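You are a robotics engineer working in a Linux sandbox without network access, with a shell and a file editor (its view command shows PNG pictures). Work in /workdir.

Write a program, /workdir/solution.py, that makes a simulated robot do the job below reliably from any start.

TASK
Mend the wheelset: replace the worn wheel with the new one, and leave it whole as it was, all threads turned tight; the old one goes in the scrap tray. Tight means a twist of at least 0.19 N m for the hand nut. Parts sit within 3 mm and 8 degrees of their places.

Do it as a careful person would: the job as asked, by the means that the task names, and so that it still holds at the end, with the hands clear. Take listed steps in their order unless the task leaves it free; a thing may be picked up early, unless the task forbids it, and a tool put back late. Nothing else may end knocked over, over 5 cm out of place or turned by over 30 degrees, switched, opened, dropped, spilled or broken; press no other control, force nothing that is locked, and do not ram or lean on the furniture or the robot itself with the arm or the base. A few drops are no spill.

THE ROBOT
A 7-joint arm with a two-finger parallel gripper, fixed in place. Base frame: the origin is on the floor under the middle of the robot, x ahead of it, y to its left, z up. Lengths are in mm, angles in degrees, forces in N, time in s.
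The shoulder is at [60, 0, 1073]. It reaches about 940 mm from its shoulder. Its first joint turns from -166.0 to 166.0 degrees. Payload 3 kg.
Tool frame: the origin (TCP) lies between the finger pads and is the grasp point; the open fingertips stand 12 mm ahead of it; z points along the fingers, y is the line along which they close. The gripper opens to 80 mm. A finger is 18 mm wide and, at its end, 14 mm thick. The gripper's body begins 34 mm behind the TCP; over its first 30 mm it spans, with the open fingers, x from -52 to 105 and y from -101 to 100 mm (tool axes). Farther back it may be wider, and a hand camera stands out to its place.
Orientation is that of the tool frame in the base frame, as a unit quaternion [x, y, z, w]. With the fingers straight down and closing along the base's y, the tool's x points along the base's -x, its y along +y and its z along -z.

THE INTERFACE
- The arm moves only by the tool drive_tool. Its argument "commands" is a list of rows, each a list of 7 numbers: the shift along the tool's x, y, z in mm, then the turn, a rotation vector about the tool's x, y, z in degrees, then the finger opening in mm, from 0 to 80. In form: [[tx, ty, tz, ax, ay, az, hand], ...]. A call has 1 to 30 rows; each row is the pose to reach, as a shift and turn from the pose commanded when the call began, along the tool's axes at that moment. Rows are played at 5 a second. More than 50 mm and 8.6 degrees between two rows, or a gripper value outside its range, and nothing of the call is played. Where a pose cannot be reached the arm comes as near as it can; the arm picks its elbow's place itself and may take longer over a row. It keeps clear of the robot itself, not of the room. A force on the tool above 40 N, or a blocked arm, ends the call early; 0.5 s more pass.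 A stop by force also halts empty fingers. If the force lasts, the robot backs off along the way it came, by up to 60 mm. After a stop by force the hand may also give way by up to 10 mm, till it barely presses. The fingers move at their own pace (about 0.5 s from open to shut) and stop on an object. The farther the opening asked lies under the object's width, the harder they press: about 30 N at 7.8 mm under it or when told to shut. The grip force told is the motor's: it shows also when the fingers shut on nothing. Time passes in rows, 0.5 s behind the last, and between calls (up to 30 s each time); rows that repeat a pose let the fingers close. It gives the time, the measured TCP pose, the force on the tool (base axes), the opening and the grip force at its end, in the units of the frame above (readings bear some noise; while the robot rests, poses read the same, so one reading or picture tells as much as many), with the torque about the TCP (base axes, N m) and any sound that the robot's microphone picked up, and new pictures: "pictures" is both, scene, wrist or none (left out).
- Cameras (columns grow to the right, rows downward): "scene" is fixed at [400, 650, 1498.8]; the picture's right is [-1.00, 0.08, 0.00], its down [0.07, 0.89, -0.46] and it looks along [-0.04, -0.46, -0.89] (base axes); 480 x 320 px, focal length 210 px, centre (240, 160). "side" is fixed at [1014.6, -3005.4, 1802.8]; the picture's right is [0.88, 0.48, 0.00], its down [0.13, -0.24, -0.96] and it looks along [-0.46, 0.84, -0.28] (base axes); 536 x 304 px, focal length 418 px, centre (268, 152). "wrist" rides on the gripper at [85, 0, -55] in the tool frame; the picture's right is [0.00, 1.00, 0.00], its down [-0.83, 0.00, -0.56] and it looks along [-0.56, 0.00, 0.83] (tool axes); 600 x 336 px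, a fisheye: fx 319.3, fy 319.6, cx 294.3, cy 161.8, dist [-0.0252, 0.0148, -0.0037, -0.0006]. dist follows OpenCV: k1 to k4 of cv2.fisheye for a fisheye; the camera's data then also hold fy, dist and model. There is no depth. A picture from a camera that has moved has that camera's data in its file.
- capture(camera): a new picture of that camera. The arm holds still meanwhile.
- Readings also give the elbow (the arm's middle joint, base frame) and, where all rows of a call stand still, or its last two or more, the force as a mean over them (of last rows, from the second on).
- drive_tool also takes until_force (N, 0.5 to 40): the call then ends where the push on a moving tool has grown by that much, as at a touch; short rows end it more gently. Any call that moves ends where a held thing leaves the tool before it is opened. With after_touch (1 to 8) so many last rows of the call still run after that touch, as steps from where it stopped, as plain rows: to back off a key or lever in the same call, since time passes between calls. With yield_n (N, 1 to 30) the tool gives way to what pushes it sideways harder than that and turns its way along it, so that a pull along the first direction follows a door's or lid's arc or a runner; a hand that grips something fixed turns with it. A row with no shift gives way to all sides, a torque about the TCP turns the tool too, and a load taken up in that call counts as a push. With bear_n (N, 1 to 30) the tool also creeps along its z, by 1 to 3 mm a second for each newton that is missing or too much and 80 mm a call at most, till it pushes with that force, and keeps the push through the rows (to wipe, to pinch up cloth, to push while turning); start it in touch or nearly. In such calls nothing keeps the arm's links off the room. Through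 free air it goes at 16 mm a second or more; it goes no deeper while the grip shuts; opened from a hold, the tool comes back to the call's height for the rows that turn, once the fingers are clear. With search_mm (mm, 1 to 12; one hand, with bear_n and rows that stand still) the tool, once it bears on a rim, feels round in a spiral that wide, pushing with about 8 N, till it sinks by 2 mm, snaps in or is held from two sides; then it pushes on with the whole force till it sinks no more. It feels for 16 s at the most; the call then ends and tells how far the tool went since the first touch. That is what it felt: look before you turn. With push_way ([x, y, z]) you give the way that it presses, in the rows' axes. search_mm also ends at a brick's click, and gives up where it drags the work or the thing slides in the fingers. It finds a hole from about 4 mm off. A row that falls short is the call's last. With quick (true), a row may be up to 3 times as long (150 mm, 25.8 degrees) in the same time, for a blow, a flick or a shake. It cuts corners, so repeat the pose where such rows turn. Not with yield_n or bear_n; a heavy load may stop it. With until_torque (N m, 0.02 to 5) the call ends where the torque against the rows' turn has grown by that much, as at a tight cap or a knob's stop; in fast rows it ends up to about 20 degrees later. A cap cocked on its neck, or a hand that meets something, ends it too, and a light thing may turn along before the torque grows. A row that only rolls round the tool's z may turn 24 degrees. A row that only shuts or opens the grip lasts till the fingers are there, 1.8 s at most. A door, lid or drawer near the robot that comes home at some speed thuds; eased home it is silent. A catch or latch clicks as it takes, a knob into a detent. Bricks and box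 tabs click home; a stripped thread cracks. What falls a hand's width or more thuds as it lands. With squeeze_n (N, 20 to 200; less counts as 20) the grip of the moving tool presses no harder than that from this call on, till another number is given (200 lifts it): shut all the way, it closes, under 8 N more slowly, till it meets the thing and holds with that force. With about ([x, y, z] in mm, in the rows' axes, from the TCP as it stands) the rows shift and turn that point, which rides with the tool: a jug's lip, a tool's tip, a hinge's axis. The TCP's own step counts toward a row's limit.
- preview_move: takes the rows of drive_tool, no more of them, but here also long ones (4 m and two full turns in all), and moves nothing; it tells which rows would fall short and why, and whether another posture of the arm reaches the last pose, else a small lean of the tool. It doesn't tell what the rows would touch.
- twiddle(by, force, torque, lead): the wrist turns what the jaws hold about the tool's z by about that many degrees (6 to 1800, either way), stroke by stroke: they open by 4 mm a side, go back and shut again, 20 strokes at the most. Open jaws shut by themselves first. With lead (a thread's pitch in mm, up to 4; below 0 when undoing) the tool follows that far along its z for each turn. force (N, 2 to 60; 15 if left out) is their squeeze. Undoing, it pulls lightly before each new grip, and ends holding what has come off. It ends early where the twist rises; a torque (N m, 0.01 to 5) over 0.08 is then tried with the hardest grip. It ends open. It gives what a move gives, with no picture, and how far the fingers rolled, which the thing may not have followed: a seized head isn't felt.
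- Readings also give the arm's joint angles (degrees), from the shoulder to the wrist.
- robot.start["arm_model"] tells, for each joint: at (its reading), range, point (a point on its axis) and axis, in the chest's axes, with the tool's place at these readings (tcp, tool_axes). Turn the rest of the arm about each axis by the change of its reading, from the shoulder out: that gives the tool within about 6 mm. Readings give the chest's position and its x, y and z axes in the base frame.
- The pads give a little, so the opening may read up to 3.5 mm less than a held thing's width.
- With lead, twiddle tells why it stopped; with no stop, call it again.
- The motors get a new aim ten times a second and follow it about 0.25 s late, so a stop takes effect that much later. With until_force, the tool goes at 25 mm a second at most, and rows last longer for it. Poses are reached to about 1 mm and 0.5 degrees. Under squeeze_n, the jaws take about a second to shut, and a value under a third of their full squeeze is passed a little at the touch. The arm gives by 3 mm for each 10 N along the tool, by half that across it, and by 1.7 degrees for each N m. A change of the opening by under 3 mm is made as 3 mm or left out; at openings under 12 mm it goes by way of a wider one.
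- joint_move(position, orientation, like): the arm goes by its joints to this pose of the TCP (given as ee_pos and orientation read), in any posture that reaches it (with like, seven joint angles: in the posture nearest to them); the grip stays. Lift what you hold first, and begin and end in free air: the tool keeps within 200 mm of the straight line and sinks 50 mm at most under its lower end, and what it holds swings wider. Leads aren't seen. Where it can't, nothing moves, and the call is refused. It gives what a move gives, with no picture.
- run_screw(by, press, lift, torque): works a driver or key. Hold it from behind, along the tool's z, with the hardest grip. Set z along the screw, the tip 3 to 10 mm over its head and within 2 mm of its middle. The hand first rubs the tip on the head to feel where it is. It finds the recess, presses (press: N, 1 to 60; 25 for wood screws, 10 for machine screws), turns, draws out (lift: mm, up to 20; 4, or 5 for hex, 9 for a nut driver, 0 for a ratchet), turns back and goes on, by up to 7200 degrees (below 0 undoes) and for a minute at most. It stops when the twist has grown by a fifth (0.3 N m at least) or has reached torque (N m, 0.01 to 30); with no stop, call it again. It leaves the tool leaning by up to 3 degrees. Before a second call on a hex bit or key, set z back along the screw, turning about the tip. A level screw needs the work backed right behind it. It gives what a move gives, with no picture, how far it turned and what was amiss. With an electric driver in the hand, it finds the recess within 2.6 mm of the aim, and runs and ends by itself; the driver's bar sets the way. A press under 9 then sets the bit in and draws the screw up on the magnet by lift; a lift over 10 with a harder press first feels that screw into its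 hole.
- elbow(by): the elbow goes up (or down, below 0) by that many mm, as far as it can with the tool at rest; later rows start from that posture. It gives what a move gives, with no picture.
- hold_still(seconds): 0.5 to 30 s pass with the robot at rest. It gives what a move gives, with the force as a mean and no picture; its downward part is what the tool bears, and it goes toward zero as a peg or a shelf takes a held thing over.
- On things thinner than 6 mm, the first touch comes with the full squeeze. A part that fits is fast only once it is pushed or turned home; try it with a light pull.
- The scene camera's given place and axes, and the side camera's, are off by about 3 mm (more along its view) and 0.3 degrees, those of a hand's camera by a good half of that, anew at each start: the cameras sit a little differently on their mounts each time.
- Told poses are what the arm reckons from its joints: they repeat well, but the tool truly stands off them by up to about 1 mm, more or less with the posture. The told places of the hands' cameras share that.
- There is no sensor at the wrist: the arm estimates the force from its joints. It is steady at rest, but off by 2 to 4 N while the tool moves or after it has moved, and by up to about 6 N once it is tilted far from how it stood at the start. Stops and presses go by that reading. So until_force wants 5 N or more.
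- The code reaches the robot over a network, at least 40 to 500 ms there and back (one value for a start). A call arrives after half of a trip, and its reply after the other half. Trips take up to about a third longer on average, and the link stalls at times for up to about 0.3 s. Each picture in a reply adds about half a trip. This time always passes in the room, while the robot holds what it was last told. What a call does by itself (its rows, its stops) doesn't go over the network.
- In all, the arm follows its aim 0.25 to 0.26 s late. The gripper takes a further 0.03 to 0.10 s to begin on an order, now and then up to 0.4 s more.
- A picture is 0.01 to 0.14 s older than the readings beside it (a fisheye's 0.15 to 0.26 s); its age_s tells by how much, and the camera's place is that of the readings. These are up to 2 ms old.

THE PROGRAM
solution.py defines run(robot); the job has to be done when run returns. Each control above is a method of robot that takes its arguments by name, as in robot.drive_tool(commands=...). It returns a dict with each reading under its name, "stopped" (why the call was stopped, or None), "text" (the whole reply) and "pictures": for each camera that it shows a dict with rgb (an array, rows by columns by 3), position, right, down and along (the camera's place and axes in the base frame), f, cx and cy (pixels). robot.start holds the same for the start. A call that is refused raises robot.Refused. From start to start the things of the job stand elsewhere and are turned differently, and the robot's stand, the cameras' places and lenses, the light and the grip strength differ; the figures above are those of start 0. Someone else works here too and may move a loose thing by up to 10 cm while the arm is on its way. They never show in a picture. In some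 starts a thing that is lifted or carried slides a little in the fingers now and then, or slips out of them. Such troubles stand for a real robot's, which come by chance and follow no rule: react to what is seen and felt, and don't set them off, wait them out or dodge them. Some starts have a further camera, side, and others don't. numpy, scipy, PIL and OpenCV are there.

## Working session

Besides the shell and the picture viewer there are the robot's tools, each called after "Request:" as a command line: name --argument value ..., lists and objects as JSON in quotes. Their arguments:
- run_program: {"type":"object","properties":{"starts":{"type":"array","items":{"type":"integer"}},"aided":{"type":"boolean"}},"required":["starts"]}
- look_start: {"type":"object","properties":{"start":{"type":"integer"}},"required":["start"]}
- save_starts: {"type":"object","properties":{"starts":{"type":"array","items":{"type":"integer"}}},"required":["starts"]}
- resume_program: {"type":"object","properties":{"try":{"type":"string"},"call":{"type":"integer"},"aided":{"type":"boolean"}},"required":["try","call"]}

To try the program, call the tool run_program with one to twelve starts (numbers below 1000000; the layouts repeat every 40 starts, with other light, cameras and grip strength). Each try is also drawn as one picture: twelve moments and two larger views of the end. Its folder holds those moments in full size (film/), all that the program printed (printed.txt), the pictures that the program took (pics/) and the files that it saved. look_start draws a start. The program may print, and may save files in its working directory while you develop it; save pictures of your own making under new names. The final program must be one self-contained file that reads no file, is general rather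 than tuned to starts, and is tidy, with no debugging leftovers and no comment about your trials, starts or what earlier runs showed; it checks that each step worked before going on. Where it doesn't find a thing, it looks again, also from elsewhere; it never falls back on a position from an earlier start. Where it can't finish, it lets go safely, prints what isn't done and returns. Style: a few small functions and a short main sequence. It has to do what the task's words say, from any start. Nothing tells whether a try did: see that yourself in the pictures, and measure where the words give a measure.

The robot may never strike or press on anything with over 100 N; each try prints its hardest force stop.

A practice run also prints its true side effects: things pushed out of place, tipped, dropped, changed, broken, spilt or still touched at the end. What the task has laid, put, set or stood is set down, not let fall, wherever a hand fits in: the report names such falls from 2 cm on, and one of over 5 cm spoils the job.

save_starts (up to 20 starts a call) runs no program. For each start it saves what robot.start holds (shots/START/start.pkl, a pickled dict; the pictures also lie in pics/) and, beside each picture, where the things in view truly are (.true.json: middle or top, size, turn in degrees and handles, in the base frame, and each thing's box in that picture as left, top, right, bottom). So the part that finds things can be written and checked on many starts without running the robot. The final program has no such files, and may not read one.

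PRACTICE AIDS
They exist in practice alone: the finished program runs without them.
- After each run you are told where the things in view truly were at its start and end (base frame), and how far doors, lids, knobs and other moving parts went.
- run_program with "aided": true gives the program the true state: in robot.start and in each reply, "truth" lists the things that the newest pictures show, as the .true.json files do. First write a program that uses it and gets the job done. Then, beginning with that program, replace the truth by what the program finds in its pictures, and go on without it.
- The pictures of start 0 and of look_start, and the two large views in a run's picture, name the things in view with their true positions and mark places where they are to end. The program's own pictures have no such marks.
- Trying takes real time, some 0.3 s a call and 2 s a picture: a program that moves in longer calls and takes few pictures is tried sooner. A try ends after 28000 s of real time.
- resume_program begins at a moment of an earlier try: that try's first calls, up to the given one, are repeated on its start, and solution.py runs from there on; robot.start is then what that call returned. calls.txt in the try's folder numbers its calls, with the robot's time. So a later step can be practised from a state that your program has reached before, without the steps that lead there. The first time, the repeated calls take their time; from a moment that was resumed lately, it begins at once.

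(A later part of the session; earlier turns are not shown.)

Request:
run_program --starts '[334,335,336,337,338,339,340,341,342,343,344,345]'

```text
start 334: the program ran to its end; ended at 585 s after 314 calls; force stops 0; side effects: none; picture: runs/044_start334/film.png
truly, at the start (base frame, mm): roughing wheel middle [573.0, 460.0, 784.0], turned -90.0 degrees; polishing wheel middle [573.0, 460.0, 812.0], turned -90.0 degrees; new wheel middle [547.0, 616.0, 754.0], turned 60.0 degrees; clamp flange middle [573.0, 460.0, 859.0], turned -90.0 degrees; hand nut middle [573.0, 460.0, 878.0], turned -90.0 degrees; worn wheel middle [573.0, 460.0, 840.0], turned -90.0 degrees; scrap tray top [618.0, 303.0, 744.0], turned 90.0 degrees; scrap tray middle [618.0, 303.0, 750.0], turned -90.0 degrees
truly, at the end (base frame, mm): roughing wheel middle [573.0, 460.0, 784.0], turned -90.0 degrees; polishing wheel middle [573.0, 460.0, 812.0], turned -90.0 degrees; new wheel middle [574.0, 460.0, 840.0], turned -88.0 degrees; clamp flange middle [573.0, 460.0, 859.0], turned -94.0 degrees; hand nut middle [573.0, 460.0, 878.0], turned 97.0 degrees; worn wheel middle [618.0, 302.0, 758.0], turned -65.0 degrees; scrap tray top [618.0, 303.0, 744.0], turned 90.0 degrees
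truly, parts that move: teal mailer right inner wall turns from 90 (shut) to 0 (open) degrees: 0 at the start, 0 to 0 on the way, 0 at the end; teal mailer right wall top turns from 90 (shut) to 0 (open) degrees: 0 at the start, 0 to 0 on the way, 0 at the end; teal mailer right outer wall turns from 90 (shut) to 0 (open) degrees: -0 at the start, -0 to -0 on the way, -0 at the end; teal mailer right front ear turns from 90 (shut) to 0 (open) degrees: -0 at the start, -0 to -0 on the way, -0 at the end; teal mailer right back ear turns from 90 (shut) to 0 (open) degrees: 0 at the start, 0 to 0 on the way, 0 at the end; teal mailer right lid wing turns from 90 (shut) to 0 (open) degrees: 0 at the start, 0 to 0 on the way, 0 at the end
the wheel set is mended

start 335: the program ran to its end; ended at 596 s after 326 calls; force stops 0; side effects: none; picture: runs/044_start335/film.png
truly, at the start (base frame, mm): roughing wheel middle [221.0, 589.0, 784.0], turned -45.0 degrees; polishing wheel middle [221.0, 589.0, 812.0], turned -45.0 degrees; new wheel middle [258.0, 722.0, 754.0], turned 42.0 degrees; clamp flange middle [221.0, 589.0, 859.0], turned -45.0 degrees; hand nut middle [221.0, 589.0, 878.0], turned -45.0 degrees; worn wheel middle [221.0, 589.0, 840.0], turned -45.0 degrees; scrap tray top [364.0, 510.0, 744.0], turned 135.0 degrees; battery middle [479.0, 323.0, 768.0], turned -45.0 degrees; battery middle [454.0, 348.0, 768.0], turned -45.0 degrees; target lamp middle [503.0, 298.0, 756.0], turned -45.0 degrees; marker pin middle [526.0, 276.0, 757.0], turned -45.0 degrees; marker pin middle [547.0, 255.0, 757.0], turned -45.0 degrees; parts stand middle [509.0, 293.0, 748.0], turned -45.0 degrees; lens stop middle [503.0, 404.0, 762.0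], turned -45.0 degrees; axis wheel middle [560.0, 355.0, 746.0], turned -45.0 degrees; battery cover middle [606.0, 295.0, 751.0], turned -45.0 degrees
truly, at the end (base frame, mm): roughing wheel middle [221.0, 589.0, 784.0], turned -45.0 degrees; polishing wheel middle [221.0, 589.0, 812.0], turned -45.0 degrees; new wheel middle [222.0, 589.0, 840.0], turned -44.0 degrees; clamp flange middle [221.0, 590.0, 859.0], turned -123.0 degrees; hand nut middle [221.0, 589.0, 878.0], turned -133.0 degrees; worn wheel middle [362.0, 509.0, 758.0], turned 15.0 degrees; scrap tray top [364.0, 510.0, 744.0], turned 135.0 degrees; scrap tray middle [364.0, 510.0, 750.0], turned -45.0 degrees
truly, parts that move: teal mailer right inner wall turns from 90 (shut) to 0 (open) degrees: 0 at the start, 0 to 0 on the way, 0 at the end; teal mailer right wall top turns from 90 (shut) to 0 (open) degrees: 0 at the start, 0 to 0 on the way, 0 at the end; teal mailer right outer wall turns from 90 (shut) to 0 (open) degrees: -0 at the start, -0 to -0 on the way, -0 at the end; teal mailer right front ear turns from 90 (shut) to 0 (open) degrees: -0 at the start, -0 to -0 on the way, -0 at the end; teal mailer right back ear turns from 90 (shut) to 0 (open) degrees: 0 at the start, 0 to 0 on the way, 0 at the end; teal mailer right lid wing turns from 90 (shut) to 0 (open) degrees: 0 at the start, 0 to 0 on the way, 0 at the end
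the wheel set is mended

start 336: the program ran to its end; ended at 604 s after 353 calls; force stops 0; side effects: none; picture: runs/044_start336/film.png
truly, at the start (base frame, mm): roughing wheel middle [723.0, 310.0, 784.0], turned -90.0 degrees; polishing wheel middle [723.0, 310.0, 812.0], turned -90.0 degrees; new wheel middle [787.0, 476.0, 754.0], turned 168.0 degrees; clamp flange middle [723.0, 310.0, 859.0], turned -90.0 degrees; hand nut middle [723.0, 310.0, 878.0], turned -90.0 degrees; worn wheel middle [723.0, 310.0, 840.0], turned -90.0 degrees; scrap tray top [768.0, 153.0, 744.0], turned 90.0 degrees
truly, at the end (base frame, mm): roughing wheel middle [723.0, 310.0, 784.0], turned -90.0 degrees; polishing wheel middle [723.0, 310.0, 812.0], turned -90.0 degrees; new wheel middle [724.0, 310.0, 840.0], turned -93.0 degrees; clamp flange middle [723.0, 310.0, 859.0], turned -171.0 degrees; hand nut middle [723.0, 310.0, 878.0], turned 94.0 degrees; worn wheel middle [768.0, 153.0, 758.0], turned -25.0 degrees; scrap tray top [768.0, 153.0, 744.0], turned 90.0 degrees
truly, parts that move: teal mailer right inner wall turns from 90 (shut) to 0 (open) degrees: 0 at the start, 0 to 0 on the way, 0 at the end; teal mailer right wall top turns from 90 (shut) to 0 (open) degrees: 0 at the start, 0 to 0 on the way, 0 at the end; teal mailer right outer wall turns from 90 (shut) to 0 (open) degrees: -0 at the start, -0 to -0 on the way, -0 at the end; teal mailer right front ear turns from 90 (shut) to 0 (open) degrees: -0 at the start, -0 to -0 on the way, -0 at the end; teal mailer right back ear turns from 90 (shut) to 0 (open) degrees: 0 at the start, 0 to 0 on the way, 0 at the end; teal mailer right lid wing turns from 90 (shut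) to 0 (open) degrees: 0 at the start, 0 to 0 on the way, 0 at the end
setback: the new wheel needs another grip
the wheel set is mended

start 337: the program ran to its end; ended at 550 s after 348 calls; force stops 0; side effects: none; picture: runs/044_start337/film.png
truly, at the start (base frame, mm): roughing wheel middle [340.0, 573.0, 784.0], turned 0.0 degrees; polishing wheel middle [340.0, 573.0, 812.0], turned 0.0 degrees; new wheel middle [184.0, 620.0, 754.0], turned -128.0 degrees; clamp flange middle [340.0, 573.0, 859.0], turned 0.0 degrees; hand nut middle [340.0, 573.0, 878.0], turned 0.0 degrees; worn wheel middle [340.0, 573.0, 840.0], turned 0.0 degrees; scrap tray top [497.0, 618.0, 744.0], turned 180.0 degrees
truly, at the end (base frame, mm): roughing wheel middle [340.0, 573.0, 784.0], turned 0.0 degrees; polishing wheel middle [340.0, 573.0, 812.0], turned 0.0 degrees; new wheel middle [341.0, 572.0, 840.0], turned 2.0 degrees; clamp flange middle [340.0, 573.0, 859.0], turned -42.0 degrees; hand nut middle [340.0, 573.0, 878.0], turned 45.0 degrees; worn wheel middle [493.0, 616.0, 758.0], turned -10.0 degrees; scrap tray top [497.0, 618.0, 744.0], turned 180.0 degrees; spray carton middle [70.0, 448.0, 751.0], turned 90.0 degrees
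truly, parts that move: teal mailer right inner wall turns from 90 (shut) to 0 (open) degrees: 0 at the start, 0 to 0 on the way, 0 at the end; teal mailer right wall top turns from 90 (shut) to 0 (open) degrees: 0 at the start, 0 to 0 on the way, 0 at the end; teal mailer right outer wall turns from 90 (shut) to 0 (open) degrees: -0 at the start, -0 to -0 on the way, -0 at the end; teal mailer lid turns from 90 (shut) to 0 (open) degrees: -0 at the start, -0 to -0 on the way, -0 at the end; teal mailer tuck flap turns from 90 (shut) to 0 (open) degrees: -0 at the start, -0 to -0 on the way, -0 at the end; teal mailer back wall turns from 90 (shut) to 0 (open) degrees: -0 at the start, -0 to -0 on the way, -0 at the end; teal mailer right lid wing turns from 90 (shut) to 0 (open) degrees: 0 at the start, 0 to 0 on the way, 0 at the end; teal mailer right back ear turns from 90 (shut) to 0 (open) degrees: 0 at the start, 0 to 0 on the way, 0 at the end
the wheel set is mended

start 338: the program ran to its end; ended at 585 s after 355 calls; force stops 0; side effects: none; picture: runs/044_start338/film.png
truly, at the start (base frame, mm): roughing wheel middle [723.0, 310.0, 784.0], turned -90.0 degrees; polishing wheel middle [723.0, 310.0, 812.0], turned -90.0 degrees; new wheel middle [737.0, 455.0, 754.0], turned -2.0 degrees; clamp flange middle [723.0, 310.0, 859.0], turned -90.0 degrees; hand nut middle [723.0, 310.0, 878.0], turned -90.0 degrees; worn wheel middle [723.0, 310.0, 840.0], turned -90.0 degrees; scrap tray top [768.0, 153.0, 744.0], turned 90.0 degrees
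truly, at the end (base frame, mm): roughing wheel middle [723.0, 310.0, 784.0], turned -90.0 degrees; polishing wheel middle [723.0, 310.0, 812.0], turned -90.0 degrees; new wheel middle [724.0, 310.0, 840.0], turned -90.0 degrees; clamp flange middle [723.0, 310.0, 859.0], turned -80.0 degrees; hand nut middle [723.0, 310.0, 878.0], turned -71.0 degrees; worn wheel middle [768.0, 153.0, 758.0], turned -150.0 degrees; scrap tray top [768.0, 153.0, 744.0], turned 90.0 degrees
truly, parts that move: teal mailer right inner wall turns from 90 (shut) to 0 (open) degrees: 0 at the start, 0 to 0 on the way, 0 at the end; teal mailer right wall top turns from 90 (shut) to 0 (open) degrees: 0 at the start, 0 to 0 on the way, 0 at the end; teal mailer right outer wall turns from 90 (shut) to 0 (open) degrees: -0 at the start, -0 to -0 on the way, -0 at the end; teal mailer right front ear turns from 90 (shut) to 0 (open) degrees: -0 at the start, -0 to -0 on the way, -0 at the end; teal mailer right back ear turns from 90 (shut) to 0 (open) degrees: 0 at the start, 0 to 0 on the way, 0 at the end; teal mailer right lid wing turns from 90 (shut) to 0 (open) degrees: 0 at the start, 0 to 0 on the way, 0 at the end; teal mailer front wall turns from 90 (shut) to 0 (open) degrees: 0 at the start, 0 to 0 on the way, 0 at the end
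setback: the clamp flange slipped out of the fingers
setback: the clamp flange slipped out of the fingers
the wheel set is mended

start 339: the program ran to its end; ended at 584 s after 327 calls; force stops 0; side effects: none; picture: runs/044_start339/film.png
truly, at the start (base frame, mm): roughing wheel middle [221.0, 660.0, 784.0], turned -45.0 degrees; polishing wheel middle [221.0, 660.0, 812.0], turned -45.0 degrees; new wheel middle [274.0, 763.0, 754.0], turned -177.0 degrees; clamp flange middle [221.0, 660.0, 859.0], turned -45.0 degrees; hand nut middle [221.0, 660.0, 878.0], turned -45.0 degrees; worn wheel middle [221.0, 660.0, 840.0], turned -45.0 degrees; scrap tray top [364.0, 581.0, 744.0], turned 135.0 degrees; marker pin middle [526.0, 346.0, 757.0], turned -45.0 degrees; marker pin middle [547.0, 325.0, 757.0], turned -45.0 degrees; battery middle [479.0, 394.0, 768.0], turned -45.0 degrees; marker pin middle [569.0, 304.0, 757.0], turned -45.0 degrees; target lamp middle [503.0, 369.0, 756.0], turned -45.0 degrees; battery middle [454.0, 419.0, 768.0], turned -45.0 degrees; parts stand middle [509.0, 363.0, 748.0], turned -45.0 degrees; battery cover middle [606.0, 366.0, 751.0], turned -45.0 degrees; lens stop middle [503.0, 475.0, 762.0], turned -45.0 degrees
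truly, at the end (base frame, mm): roughing wheel middle [221.0, 660.0, 784.0], turned -45.0 degrees; polishing wheel middle [221.0, 660.0, 812.0], turned -45.0 degrees; new wheel middle [222.0, 660.0, 840.0], turned -43.0 degrees; clamp flange middle [222.0, 659.0, 859.0], turned -156.0 degrees; hand nut middle [221.0, 660.0, 878.0], turned 61.0 degrees; worn wheel middle [362.0, 580.0, 758.0], turned 15.0 degrees; scrap tray top [364.0, 581.0, 744.0], turned 135.0 degrees
truly, parts that move: teal mailer right inner wall turns from 90 (shut) to 0 (open) degrees: 0 at the start, 0 to 0 on the way, 0 at the end; teal mailer right wall top turns from 90 (shut) to 0 (open) degrees: 0 at the start, 0 to 0 on the way, 0 at the end; teal mailer right outer wall turns from 90 (shut) to 0 (open) degrees: -0 at the start, -0 to -0 on the way, -0 at the end; teal mailer right front ear turns from 90 (shut) to 0 (open) degrees: -0 at the start, -0 to -0 on the way, -0 at the end; teal mailer right back ear turns from 90 (shut) to 0 (open) degrees: 0 at the start, 0 to 0 on the way, 0 at the end; teal mailer right lid wing turns from 90 (shut) to 0 (open) degrees: 0 at the start, 0 to 0 on the way, 0 at the end; teal mailer front wall turns from 90 (shut) to 0 (open) degrees: 0 at the start, 0 to 0 on the way, 0 at the end
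the wheel set is mended

start 340: the program ran to its end; ended at 596 s after 358 calls; force stops 0; side effects: none; picture: runs/044_start340/film.png
truly, at the start (base frame, mm): roughing wheel middle [373.0, 660.0, 784.0], turned -90.0 degrees; polishing wheel middle [373.0, 660.0, 812.0], turned -90.0 degrees; new wheel middle [319.0, 799.0, 754.0], turned -62.0 degrees; clamp flange middle [373.0, 660.0, 859.0], turned -90.0 degrees; hand nut middle [373.0, 660.0, 878.0], turned -90.0 degrees; worn wheel middle [373.0, 660.0, 840.0], turned -90.0 degrees; scrap tray top [418.0, 503.0, 744.0], turned 90.0 degrees; battery middle [367.0, 290.0, 768.0], turned -90.0 degrees; target lamp middle [367.0, 255.0, 756.0], turned -90.0 degrees; battery middle [367.0, 325.0, 768.0], turned -90.0 degrees; parts stand middle [367.0, 247.0, 748.0], turned -90.0 degrees; battery cover middle [437.0, 180.0, 751.0], turned -90.0 degrees; lens stop middle [442.0, 330.0, 762.0], turned -90.0 degrees; axis wheel middle [447.0, 255.0, 746.0], turned -90.0 degrees
truly, at the end (base frame, mm): roughing wheel middle [373.0, 660.0, 784.0], turned -90.0 degrees; polishing wheel middle [373.0, 660.0, 812.0], turned -90.0 degrees; new wheel middle [372.0, 661.0, 840.0], turned -85.0 degrees; clamp flange middle [373.0, 661.0, 859.0], turned 5.0 degrees; hand nut middle [373.0, 660.0, 878.0], turned -91.0 degrees; worn wheel middle [418.0, 504.0, 758.0], turned -80.0 degrees; scrap tray top [418.0, 503.0, 744.0], turned 90.0 degrees; battery middle [367.0, 325.0, 768.0], turned -90.0 degrees; battery middle [367.0, 290.0, 768.0], turned -90.0 degrees; lens stop middle [442.0, 330.0, 762.0], turned -90.0 degrees; scrap tray middle [418.0, 503.0, 750.0], turned -90.0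 degrees; target lamp middle [367.0, 255.0, 756.0], turned -90.0 degrees
truly, parts that move: teal mailer right inner wall turns from 90 (shut) to 0 (open) degrees: 0 at the start, 0 to 0 on the way, 0 at the end; teal mailer right wall top turns from 90 (shut) to 0 (open) degrees: 0 at the start, 0 to 0 on the way, 0 at the end; teal mailer right outer wall turns from 90 (shut) to 0 (open) degrees: -0 at the start, -0 to -0 on the way, -0 at the end; teal mailer right front ear turns from 90 (shut) to 0 (open) degrees: -0 at the start, -0 to -0 on the way, -0 at the end; teal mailer right back ear turns from 90 (shut) to 0 (open) degrees: 0 at the start, 0 to 0 on the way, 0 at the end; teal mailer right lid wing turns from 90 (shut) to 0 (open) degrees: 0 at the start, 0 to 0 on the way, 0 at the end; teal mailer back wall turns from 90 (shut) to 0 (open) degrees: -0 at the start, -0 to -0 on the way, -0 at the end; teal mailer front wall turns from 90 (shut) to 0 (open) degrees: 0 at the start, 0 to 0 on the way, 0 at the end
setback: the new wheel needs another grip
the wheel set is mended

start 341: the program ran to its end; ended at 708 s after 388 calls; force stops 0; side effects: none; picture: runs/044_start341/film.png
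truly, at the start (base frame, mm): roughing wheel middle [646.0, 306.0, 784.0], turned -45.0 degrees; polishing wheel middle [646.0, 306.0, 812.0], turned -45.0 degrees; new wheel middle [612.0, 507.0, 754.0], turned -57.0 degrees; clamp flange middle [646.0, 306.0, 859.0], turned -45.0 degrees; hand nut middle [646.0, 306.0, 878.0], turned -45.0 degrees; worn wheel middle [646.0, 306.0, 840.0], turned -45.0 degrees; scrap tray top [788.0, 227.0, 744.0], turned 135.0 degrees
truly, at the end (base frame, mm): roughing wheel middle [646.0, 306.0, 784.0], turned -45.0 degrees; polishing wheel middle [646.0, 306.0, 812.0], turned -45.0 degrees; new wheel middle [646.0, 306.0, 840.0], turned -44.0 degrees; clamp flange middle [646.0, 306.0, 859.0], turned 1.0 degrees; hand nut middle [646.0, 306.0, 878.0], turned -48.0 degrees; worn wheel middle [786.0, 226.0, 758.0], turned -64.0 degrees; scrap tray top [788.0, 227.0, 744.0], turned 135.0 degrees
truly, parts that move: teal mailer right inner wall turns from 90 (shut) to 0 (open) degrees: 0 at the start, 0 to 0 on the way, 0 at the end; teal mailer right wall top turns from 90 (shut) to 0 (open) degrees: 0 at the start, 0 to 0 on the way, 0 at the end; teal mailer right lid wing turns from 90 (shut) to 0 (open) degrees: 0 at the start, 0 to 0 on the way, 0 at the end; teal mailer back wall turns from 90 (shut) to 0 (open) degrees: -0 at the start, -0 to -0 on the way, -0 at the end; teal mailer lid turns from 90 (shut) to 0 (open) degrees: -0 at the start, -0 to -0 on the way, -0 at the end; teal mailer right back ear turns from 90 (shut) to 0 (open) degrees: 0 at the start, 0 to 0 on the way, 0 at the end; teal mailer right outer wall turns from 90 (shut) to 0 (open) degrees: -0 at the start, -0 to -0 on the way, -0 at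 the end; teal mailer tuck flap turns from 90 (shut) to 0 (open) degrees: -0 at the start, -0 to -0 on the way, -0 at the end
setback: the worn wheel slipped out of the fingers
the wheel set is mended

start 342: the program ran to its end; ended at 594 s after 321 calls; force stops 0; side effects: none; picture: runs/044_start342/film.png
truly, at the start (base frame, mm): roughing wheel middle [433.0, 518.0, 784.0], turned -45.0 degrees; polishing wheel middle [433.0, 518.0, 812.0], turned -45.0 degrees; new wheel middle [506.0, 601.0, 754.0], turned 85.0 degrees; clamp flange middle [433.0, 518.0, 859.0], turned -45.0 degrees; hand nut middle [433.0, 518.0, 878.0], turned -45.0 degrees; worn wheel middle [433.0, 518.0, 840.0], turned -45.0 degrees; scrap tray top [576.0, 439.0, 744.0], turned 135.0 degrees
truly, at the end (base frame, mm): roughing wheel middle [433.0, 518.0, 784.0], turned -45.0 degrees; polishing wheel middle [433.0, 518.0, 812.0], turned -45.0 degrees; new wheel middle [434.0, 518.0, 840.0], turned -43.0 degrees; clamp flange middle [433.0, 519.0, 859.0], turned -128.0 degrees; hand nut middle [433.0, 518.0, 878.0], turned 141.0 degrees; worn wheel middle [573.0, 437.0, 758.0], turned -90.0 degrees; scrap tray top [576.0, 439.0, 744.0], turned 135.0 degrees
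truly, parts that move: teal mailer right inner wall turns from 90 (shut) to 0 (open) degrees: 0 at the start, 0 to 0 on the way, 0 at the end; teal mailer right wall top turns from 90 (shut) to 0 (open) degrees: 0 at the start, 0 to 0 on the way, 0 at the end; teal mailer right outer wall turns from 90 (shut) to 0 (open) degrees: -0 at the start, -0 to -0 on the way, -0 at the end; teal mailer right back ear turns from 90 (shut) to 0 (open) degrees: 0 at the start, 0 to 0 on the way, 0 at the end; teal mailer right lid wing turns from 90 (shut) to 0 (open) degrees: 0 at the start, 0 to 0 on the way, 0 at the end; teal mailer right front ear turns from 90 (shut) to 0 (open) degrees: -0 at the start, -0 to -0 on the way, -0 at the end; teal mailer back wall turns from 90 (shut) to 0 (open) degrees: -0 at the start, -0 to -0 on the way, -0 at the end; teal mailer lid turns from 90 (shut) to 0 (open) degrees: -0 at the start, -0 to -0 on the way, -0 at the end
the wheel set is mended

start 343: the program ran to its end; ended at 593 s after 365 calls; force stops 0; side effects: none; picture: runs/044_start343/film.png
truly, at the start (base frame, mm): roughing wheel middle [190.0, 723.0, 784.0], turned 0.0 degrees; polishing wheel middle [190.0, 723.0, 812.0], turned 0.0 degrees; new wheel middle [47.0, 656.0, 754.0], turned -85.0 degrees; clamp flange middle [190.0, 723.0, 859.0], turned 0.0 degrees; hand nut middle [190.0, 723.0, 878.0], turned 0.0 degrees; worn wheel middle [190.0, 723.0, 840.0], turned 0.0 degrees; scrap tray top [347.0, 768.0, 744.0], turned 180.0 degrees
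truly, at the end (base frame, mm): roughing wheel middle [190.0, 723.0, 784.0], turned 0.0 degrees; polishing wheel middle [190.0, 723.0, 812.0], turned 0.0 degrees; new wheel middle [190.0, 723.0, 840.0], turned 3.0 degrees; clamp flange middle [190.0, 723.0, 859.0], turned -65.0 degrees; hand nut middle [190.0, 723.0, 878.0], turned 150.0 degrees; worn wheel middle [342.0, 763.0, 758.0], turned 81.0 degrees; scrap tray top [347.0, 768.0, 744.0], turned 180.0 degrees
truly, parts that move: teal mailer right inner wall turns from 90 (shut) to 0 (open) degrees: 0 at the start, 0 to 0 on the way, 0 at the end; teal mailer right wall top turns from 90 (shut) to 0 (open) degrees: 0 at the start, 0 to 0 on the way, 0 at the end; teal mailer right back ear turns from 90 (shut) to 0 (open) degrees: 0 at the start, 0 to 0 on the way, 0 at the end; teal mailer right outer wall turns from 90 (shut) to 0 (open) degrees: -0 at the start, -0 to -0 on the way, -0 at the end; teal mailer right lid wing turns from 90 (shut) to 0 (open) degrees: 0 at the start, 0 to 0 on the way, 0 at the end; teal mailer right front ear turns from 90 (shut) to 0 (open) degrees: -0 at the start, -0 to -0 on the way, -0 at the end
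setback: the clamp flange needs another grip
the wheel set is mended

start 344: the program ran to its end; ended at 680 s after 370 calls; force stops 0; side effects: none; picture: runs/044_start344/film.png
truly, at the start (base frame, mm): roughing wheel middle [723.0, 210.0, 784.0], turned -90.0 degrees; polishing wheel middle [723.0, 210.0, 812.0], turned -90.0 degrees; new wheel middle [739.0, 360.0, 754.0], turned -20.0 degrees; clamp flange middle [723.0, 210.0, 859.0], turned -90.0 degrees; hand nut middle [723.0, 210.0, 878.0], turned -90.0 degrees; worn wheel middle [723.0, 210.0, 840.0], turned -90.0 degrees; scrap tray top [768.0, 53.0, 744.0], turned 90.0 degrees
truly, at the end (base frame, mm): roughing wheel middle [723.0, 210.0, 784.0], turned -90.0 degrees; polishing wheel middle [723.0, 210.0, 812.0], turned -90.0 degrees; new wheel middle [723.0, 210.0, 840.0], turned -92.0 degrees; clamp flange middle [723.0, 210.0, 859.0], turned -73.0 degrees; hand nut middle [723.0, 210.0, 878.0], turned 12.0 degrees; worn wheel middle [766.0, 52.0, 758.0], turned -24.0 degrees; scrap tray top [768.0, 53.0, 744.0], turned 90.0 degrees
truly, parts that move: teal mailer right inner wall turns from 90 (shut) to 0 (open) degrees: 0 at the start, 0 to 0 on the way, 0 at the end; teal mailer right wall top turns from 90 (shut) to 0 (open) degrees: 0 at the start, 0 to 0 on the way, 0 at the end; teal mailer right outer wall turns from 90 (shut) to 0 (open) degrees: -0 at the start, -0 to -0 on the way, -0 at the end; teal mailer right front ear turns from 90 (shut) to 0 (open) degrees: -0 at the start, -0 to -0 on the way, -0 at the end; teal mailer right back ear turns from 90 (shut) to 0 (open) degrees: 0 at the start, 0 to 0 on the way, 0 at the end; teal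 mailer right lid wing turns from 90 (shut) to 0 (open) degrees: 0 at the start, 0 to 0 on the way, 0 at the end; teal mailer front wall turns from 90 (shut) to 0 (open) degrees: 0 at the start, 0 to 0 on the way, 0 at the end
setback: the clamp flange slipped out of the fingers
setback: the clamp flange slipped out of the fingers
the wheel set is mended

start 345: the program ran to its end; ended at 582 s after 321 calls; force stops 0; side effects: none; picture: runs/044_start345/film.png
truly, at the start (base frame, mm): roughing wheel middle [221.0, 660.0, 784.0], turned -45.0 degrees; polishing wheel middle [221.0, 660.0, 812.0], turned -45.0 degrees; new wheel middle [126.0, 787.0, 754.0], turned 128.0 degrees; clamp flange middle [221.0, 660.0, 859.0], turned -45.0 degrees; hand nut middle [221.0, 660.0, 878.0], turned -45.0 degrees; worn wheel middle [221.0, 660.0, 840.0], turned -45.0 degrees; scrap tray top [364.0, 581.0, 744.0], turned 135.0 degrees; scrap tray middle [364.0, 581.0, 750.0], turned -45.0 degrees; battery middle [454.0, 419.0, 768.0], turned -45.0 degrees; battery middle [479.0, 394.0, 768.0], turned -45.0 degrees
truly, at the end (base frame, mm): roughing wheel middle [221.0, 660.0, 784.0], turned -45.0 degrees; polishing wheel middle [221.0, 660.0, 812.0], turned -45.0 degrees; new wheel middle [221.0, 660.0, 840.0], turned -44.0 degrees; clamp flange middle [221.0, 660.0, 859.0], turned -60.0 degrees; hand nut middle [221.0, 660.0, 878.0], turned -118.0 degrees; worn wheel middle [362.0, 580.0, 758.0], turned 15.0 degrees; scrap tray top [364.0, 581.0, 744.0], turned 135.0 degrees
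truly, parts that move: teal mailer right inner wall turns from 90 (shut) to 0 (open) degrees: 0 at the start, 0 to 0 on the way, 0 at the end; teal mailer right wall top turns from 90 (shut) to 0 (open) degrees: 0 at the start, 0 to 0 on the way, 0 at the end; teal mailer right outer wall turns from 90 (shut) to 0 (open) degrees: -0 at the start, -0 to -0 on the way, -0 at the end; teal mailer right front ear turns from 90 (shut) to 0 (open) degrees: -0 at the start, -0 to -0 on the way, -0 at the end; teal mailer right back ear turns from 90 (shut) to 0 (open) degrees: 0 at the start, 0 to 0 on the way, 0 at the end; teal mailer right lid wing turns from 90 (shut) to 0 (open) degrees: 0 at the start, 0 to 0 on the way, 0 at the end
the wheel set is mended
```

View /workdir/runs/044_start341/film.png

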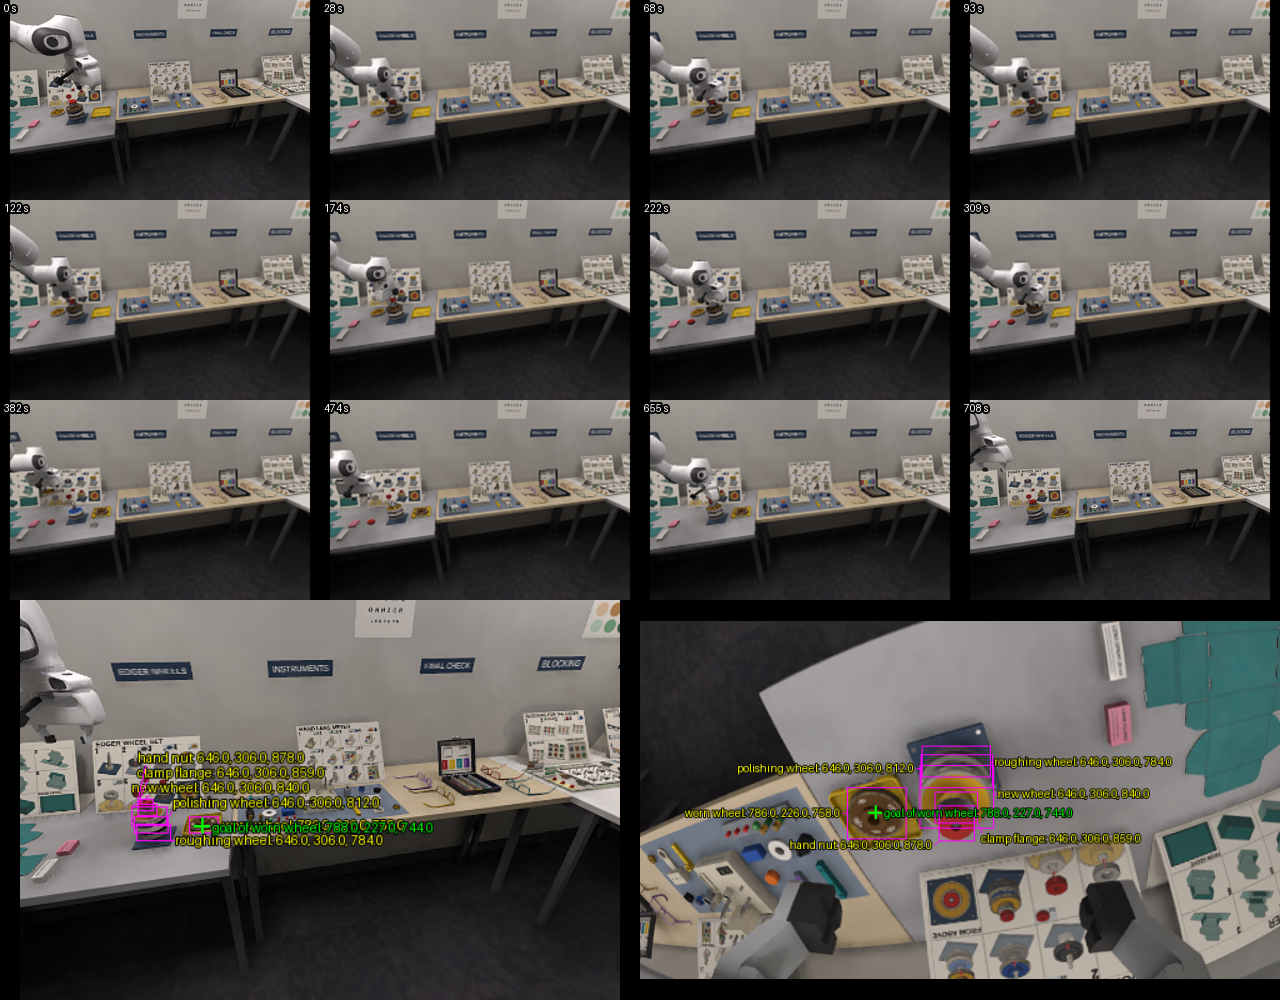

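View /workdir/runs/044_start344/film.png

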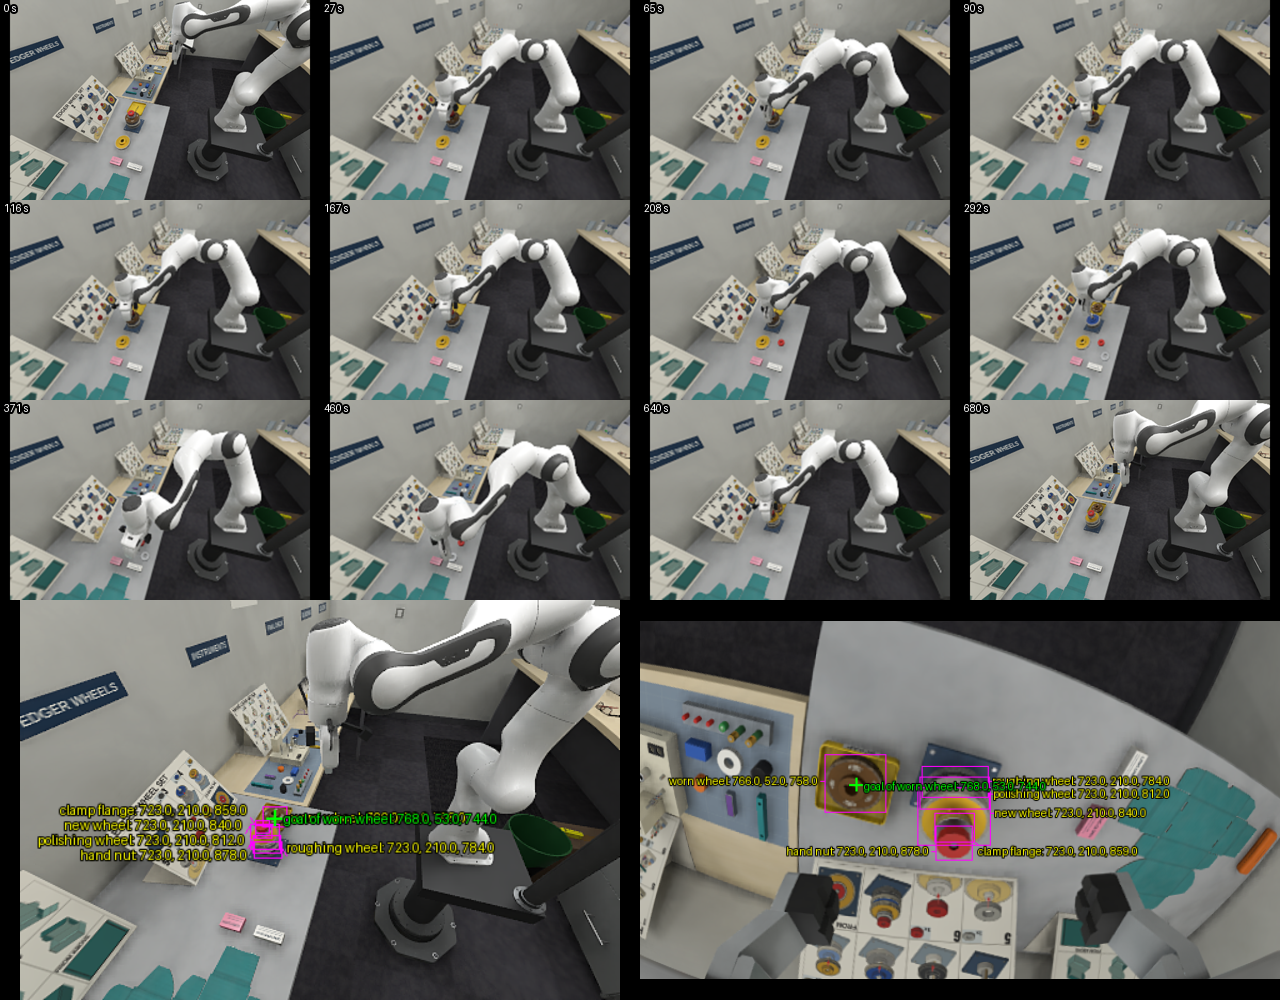

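View /workdir/runs/044_start338/film.png

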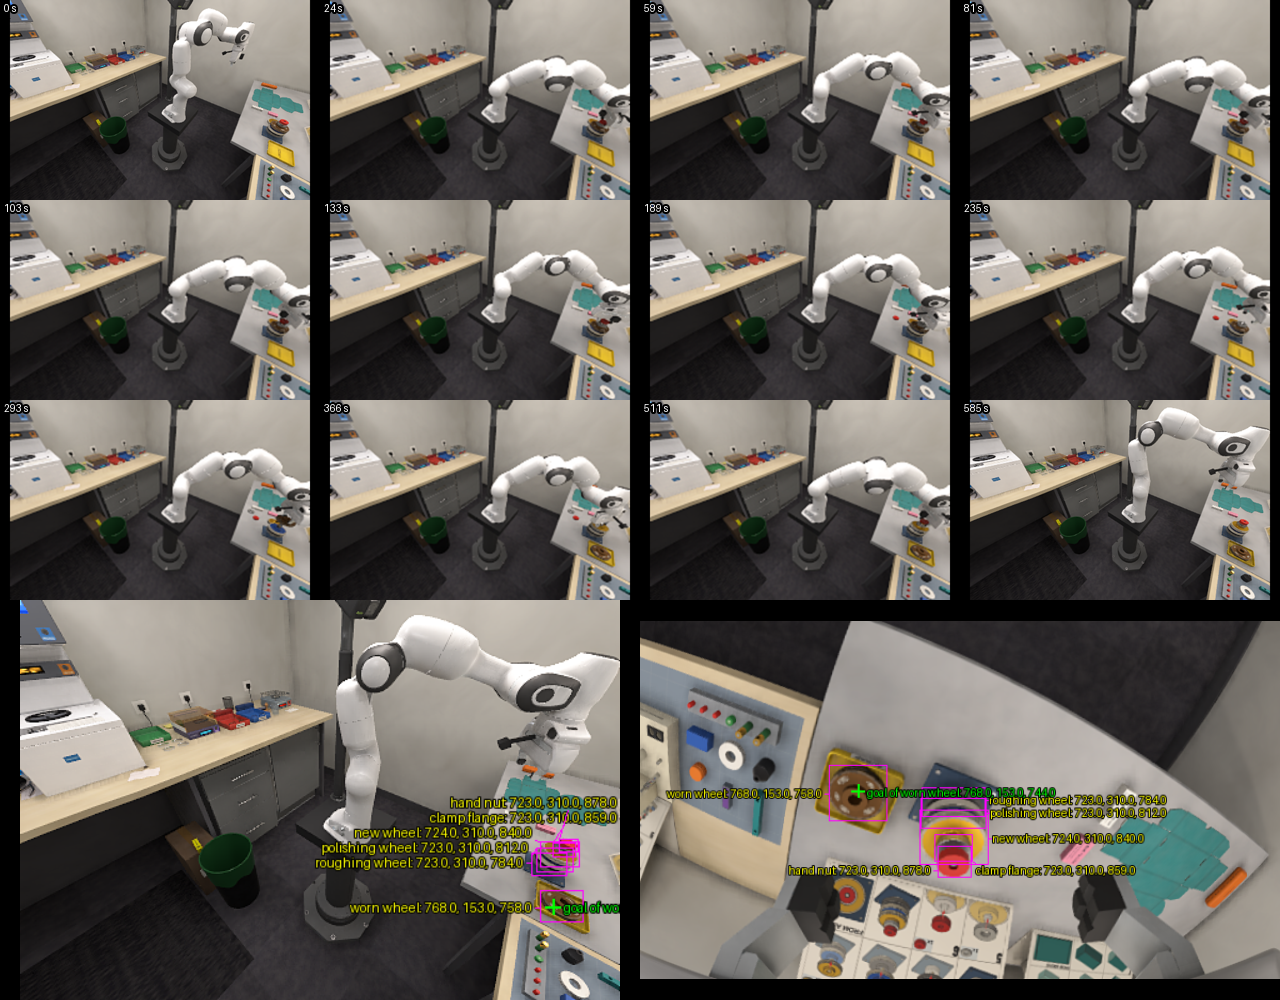

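```bash
cd /workdir && ls runs/044_start341 && tail -22 runs/044_start341/calls.txt | cut -c1-260; cat runs/044_start341/printed.txt; ls runs/044_start341/pics | wc -l; md5sum solution.py main.py
```

```text
calls.txt
film
film.png
pics
printed.txt
solution.py
367 676.1 s drive_tool
368 677.8 s drive_tool
369 681.2 s drive_tool
370 682.3 s drive_tool
371 684.0 s drive_tool
372 685.0 s drive_tool
373 686.7 s drive_tool
374 688.0 s drive_tool
375 689.7 s drive_tool
376 690.8 s drive_tool
377 691.8 s drive_tool
378 692.9 s drive_tool
379 693.9 s drive_tool
380 695.0 s drive_tool
381 696.0 s drive_tool
382 697.3 s drive_tool
383 698.8 s drive_tool
384 700.0 s drive_tool
385 701.3 s drive_tool
386 702.3 s drive_tool
387 703.8 s drive_tool
388 707.9 s joint_move
setback: the worn wheel slipped out of the fingers
the wheel set is mended
126
b58227e6c34508cf0e4a781808686937  solution.py
b58227e6c34508cf0e4a781808686937  main.py
```

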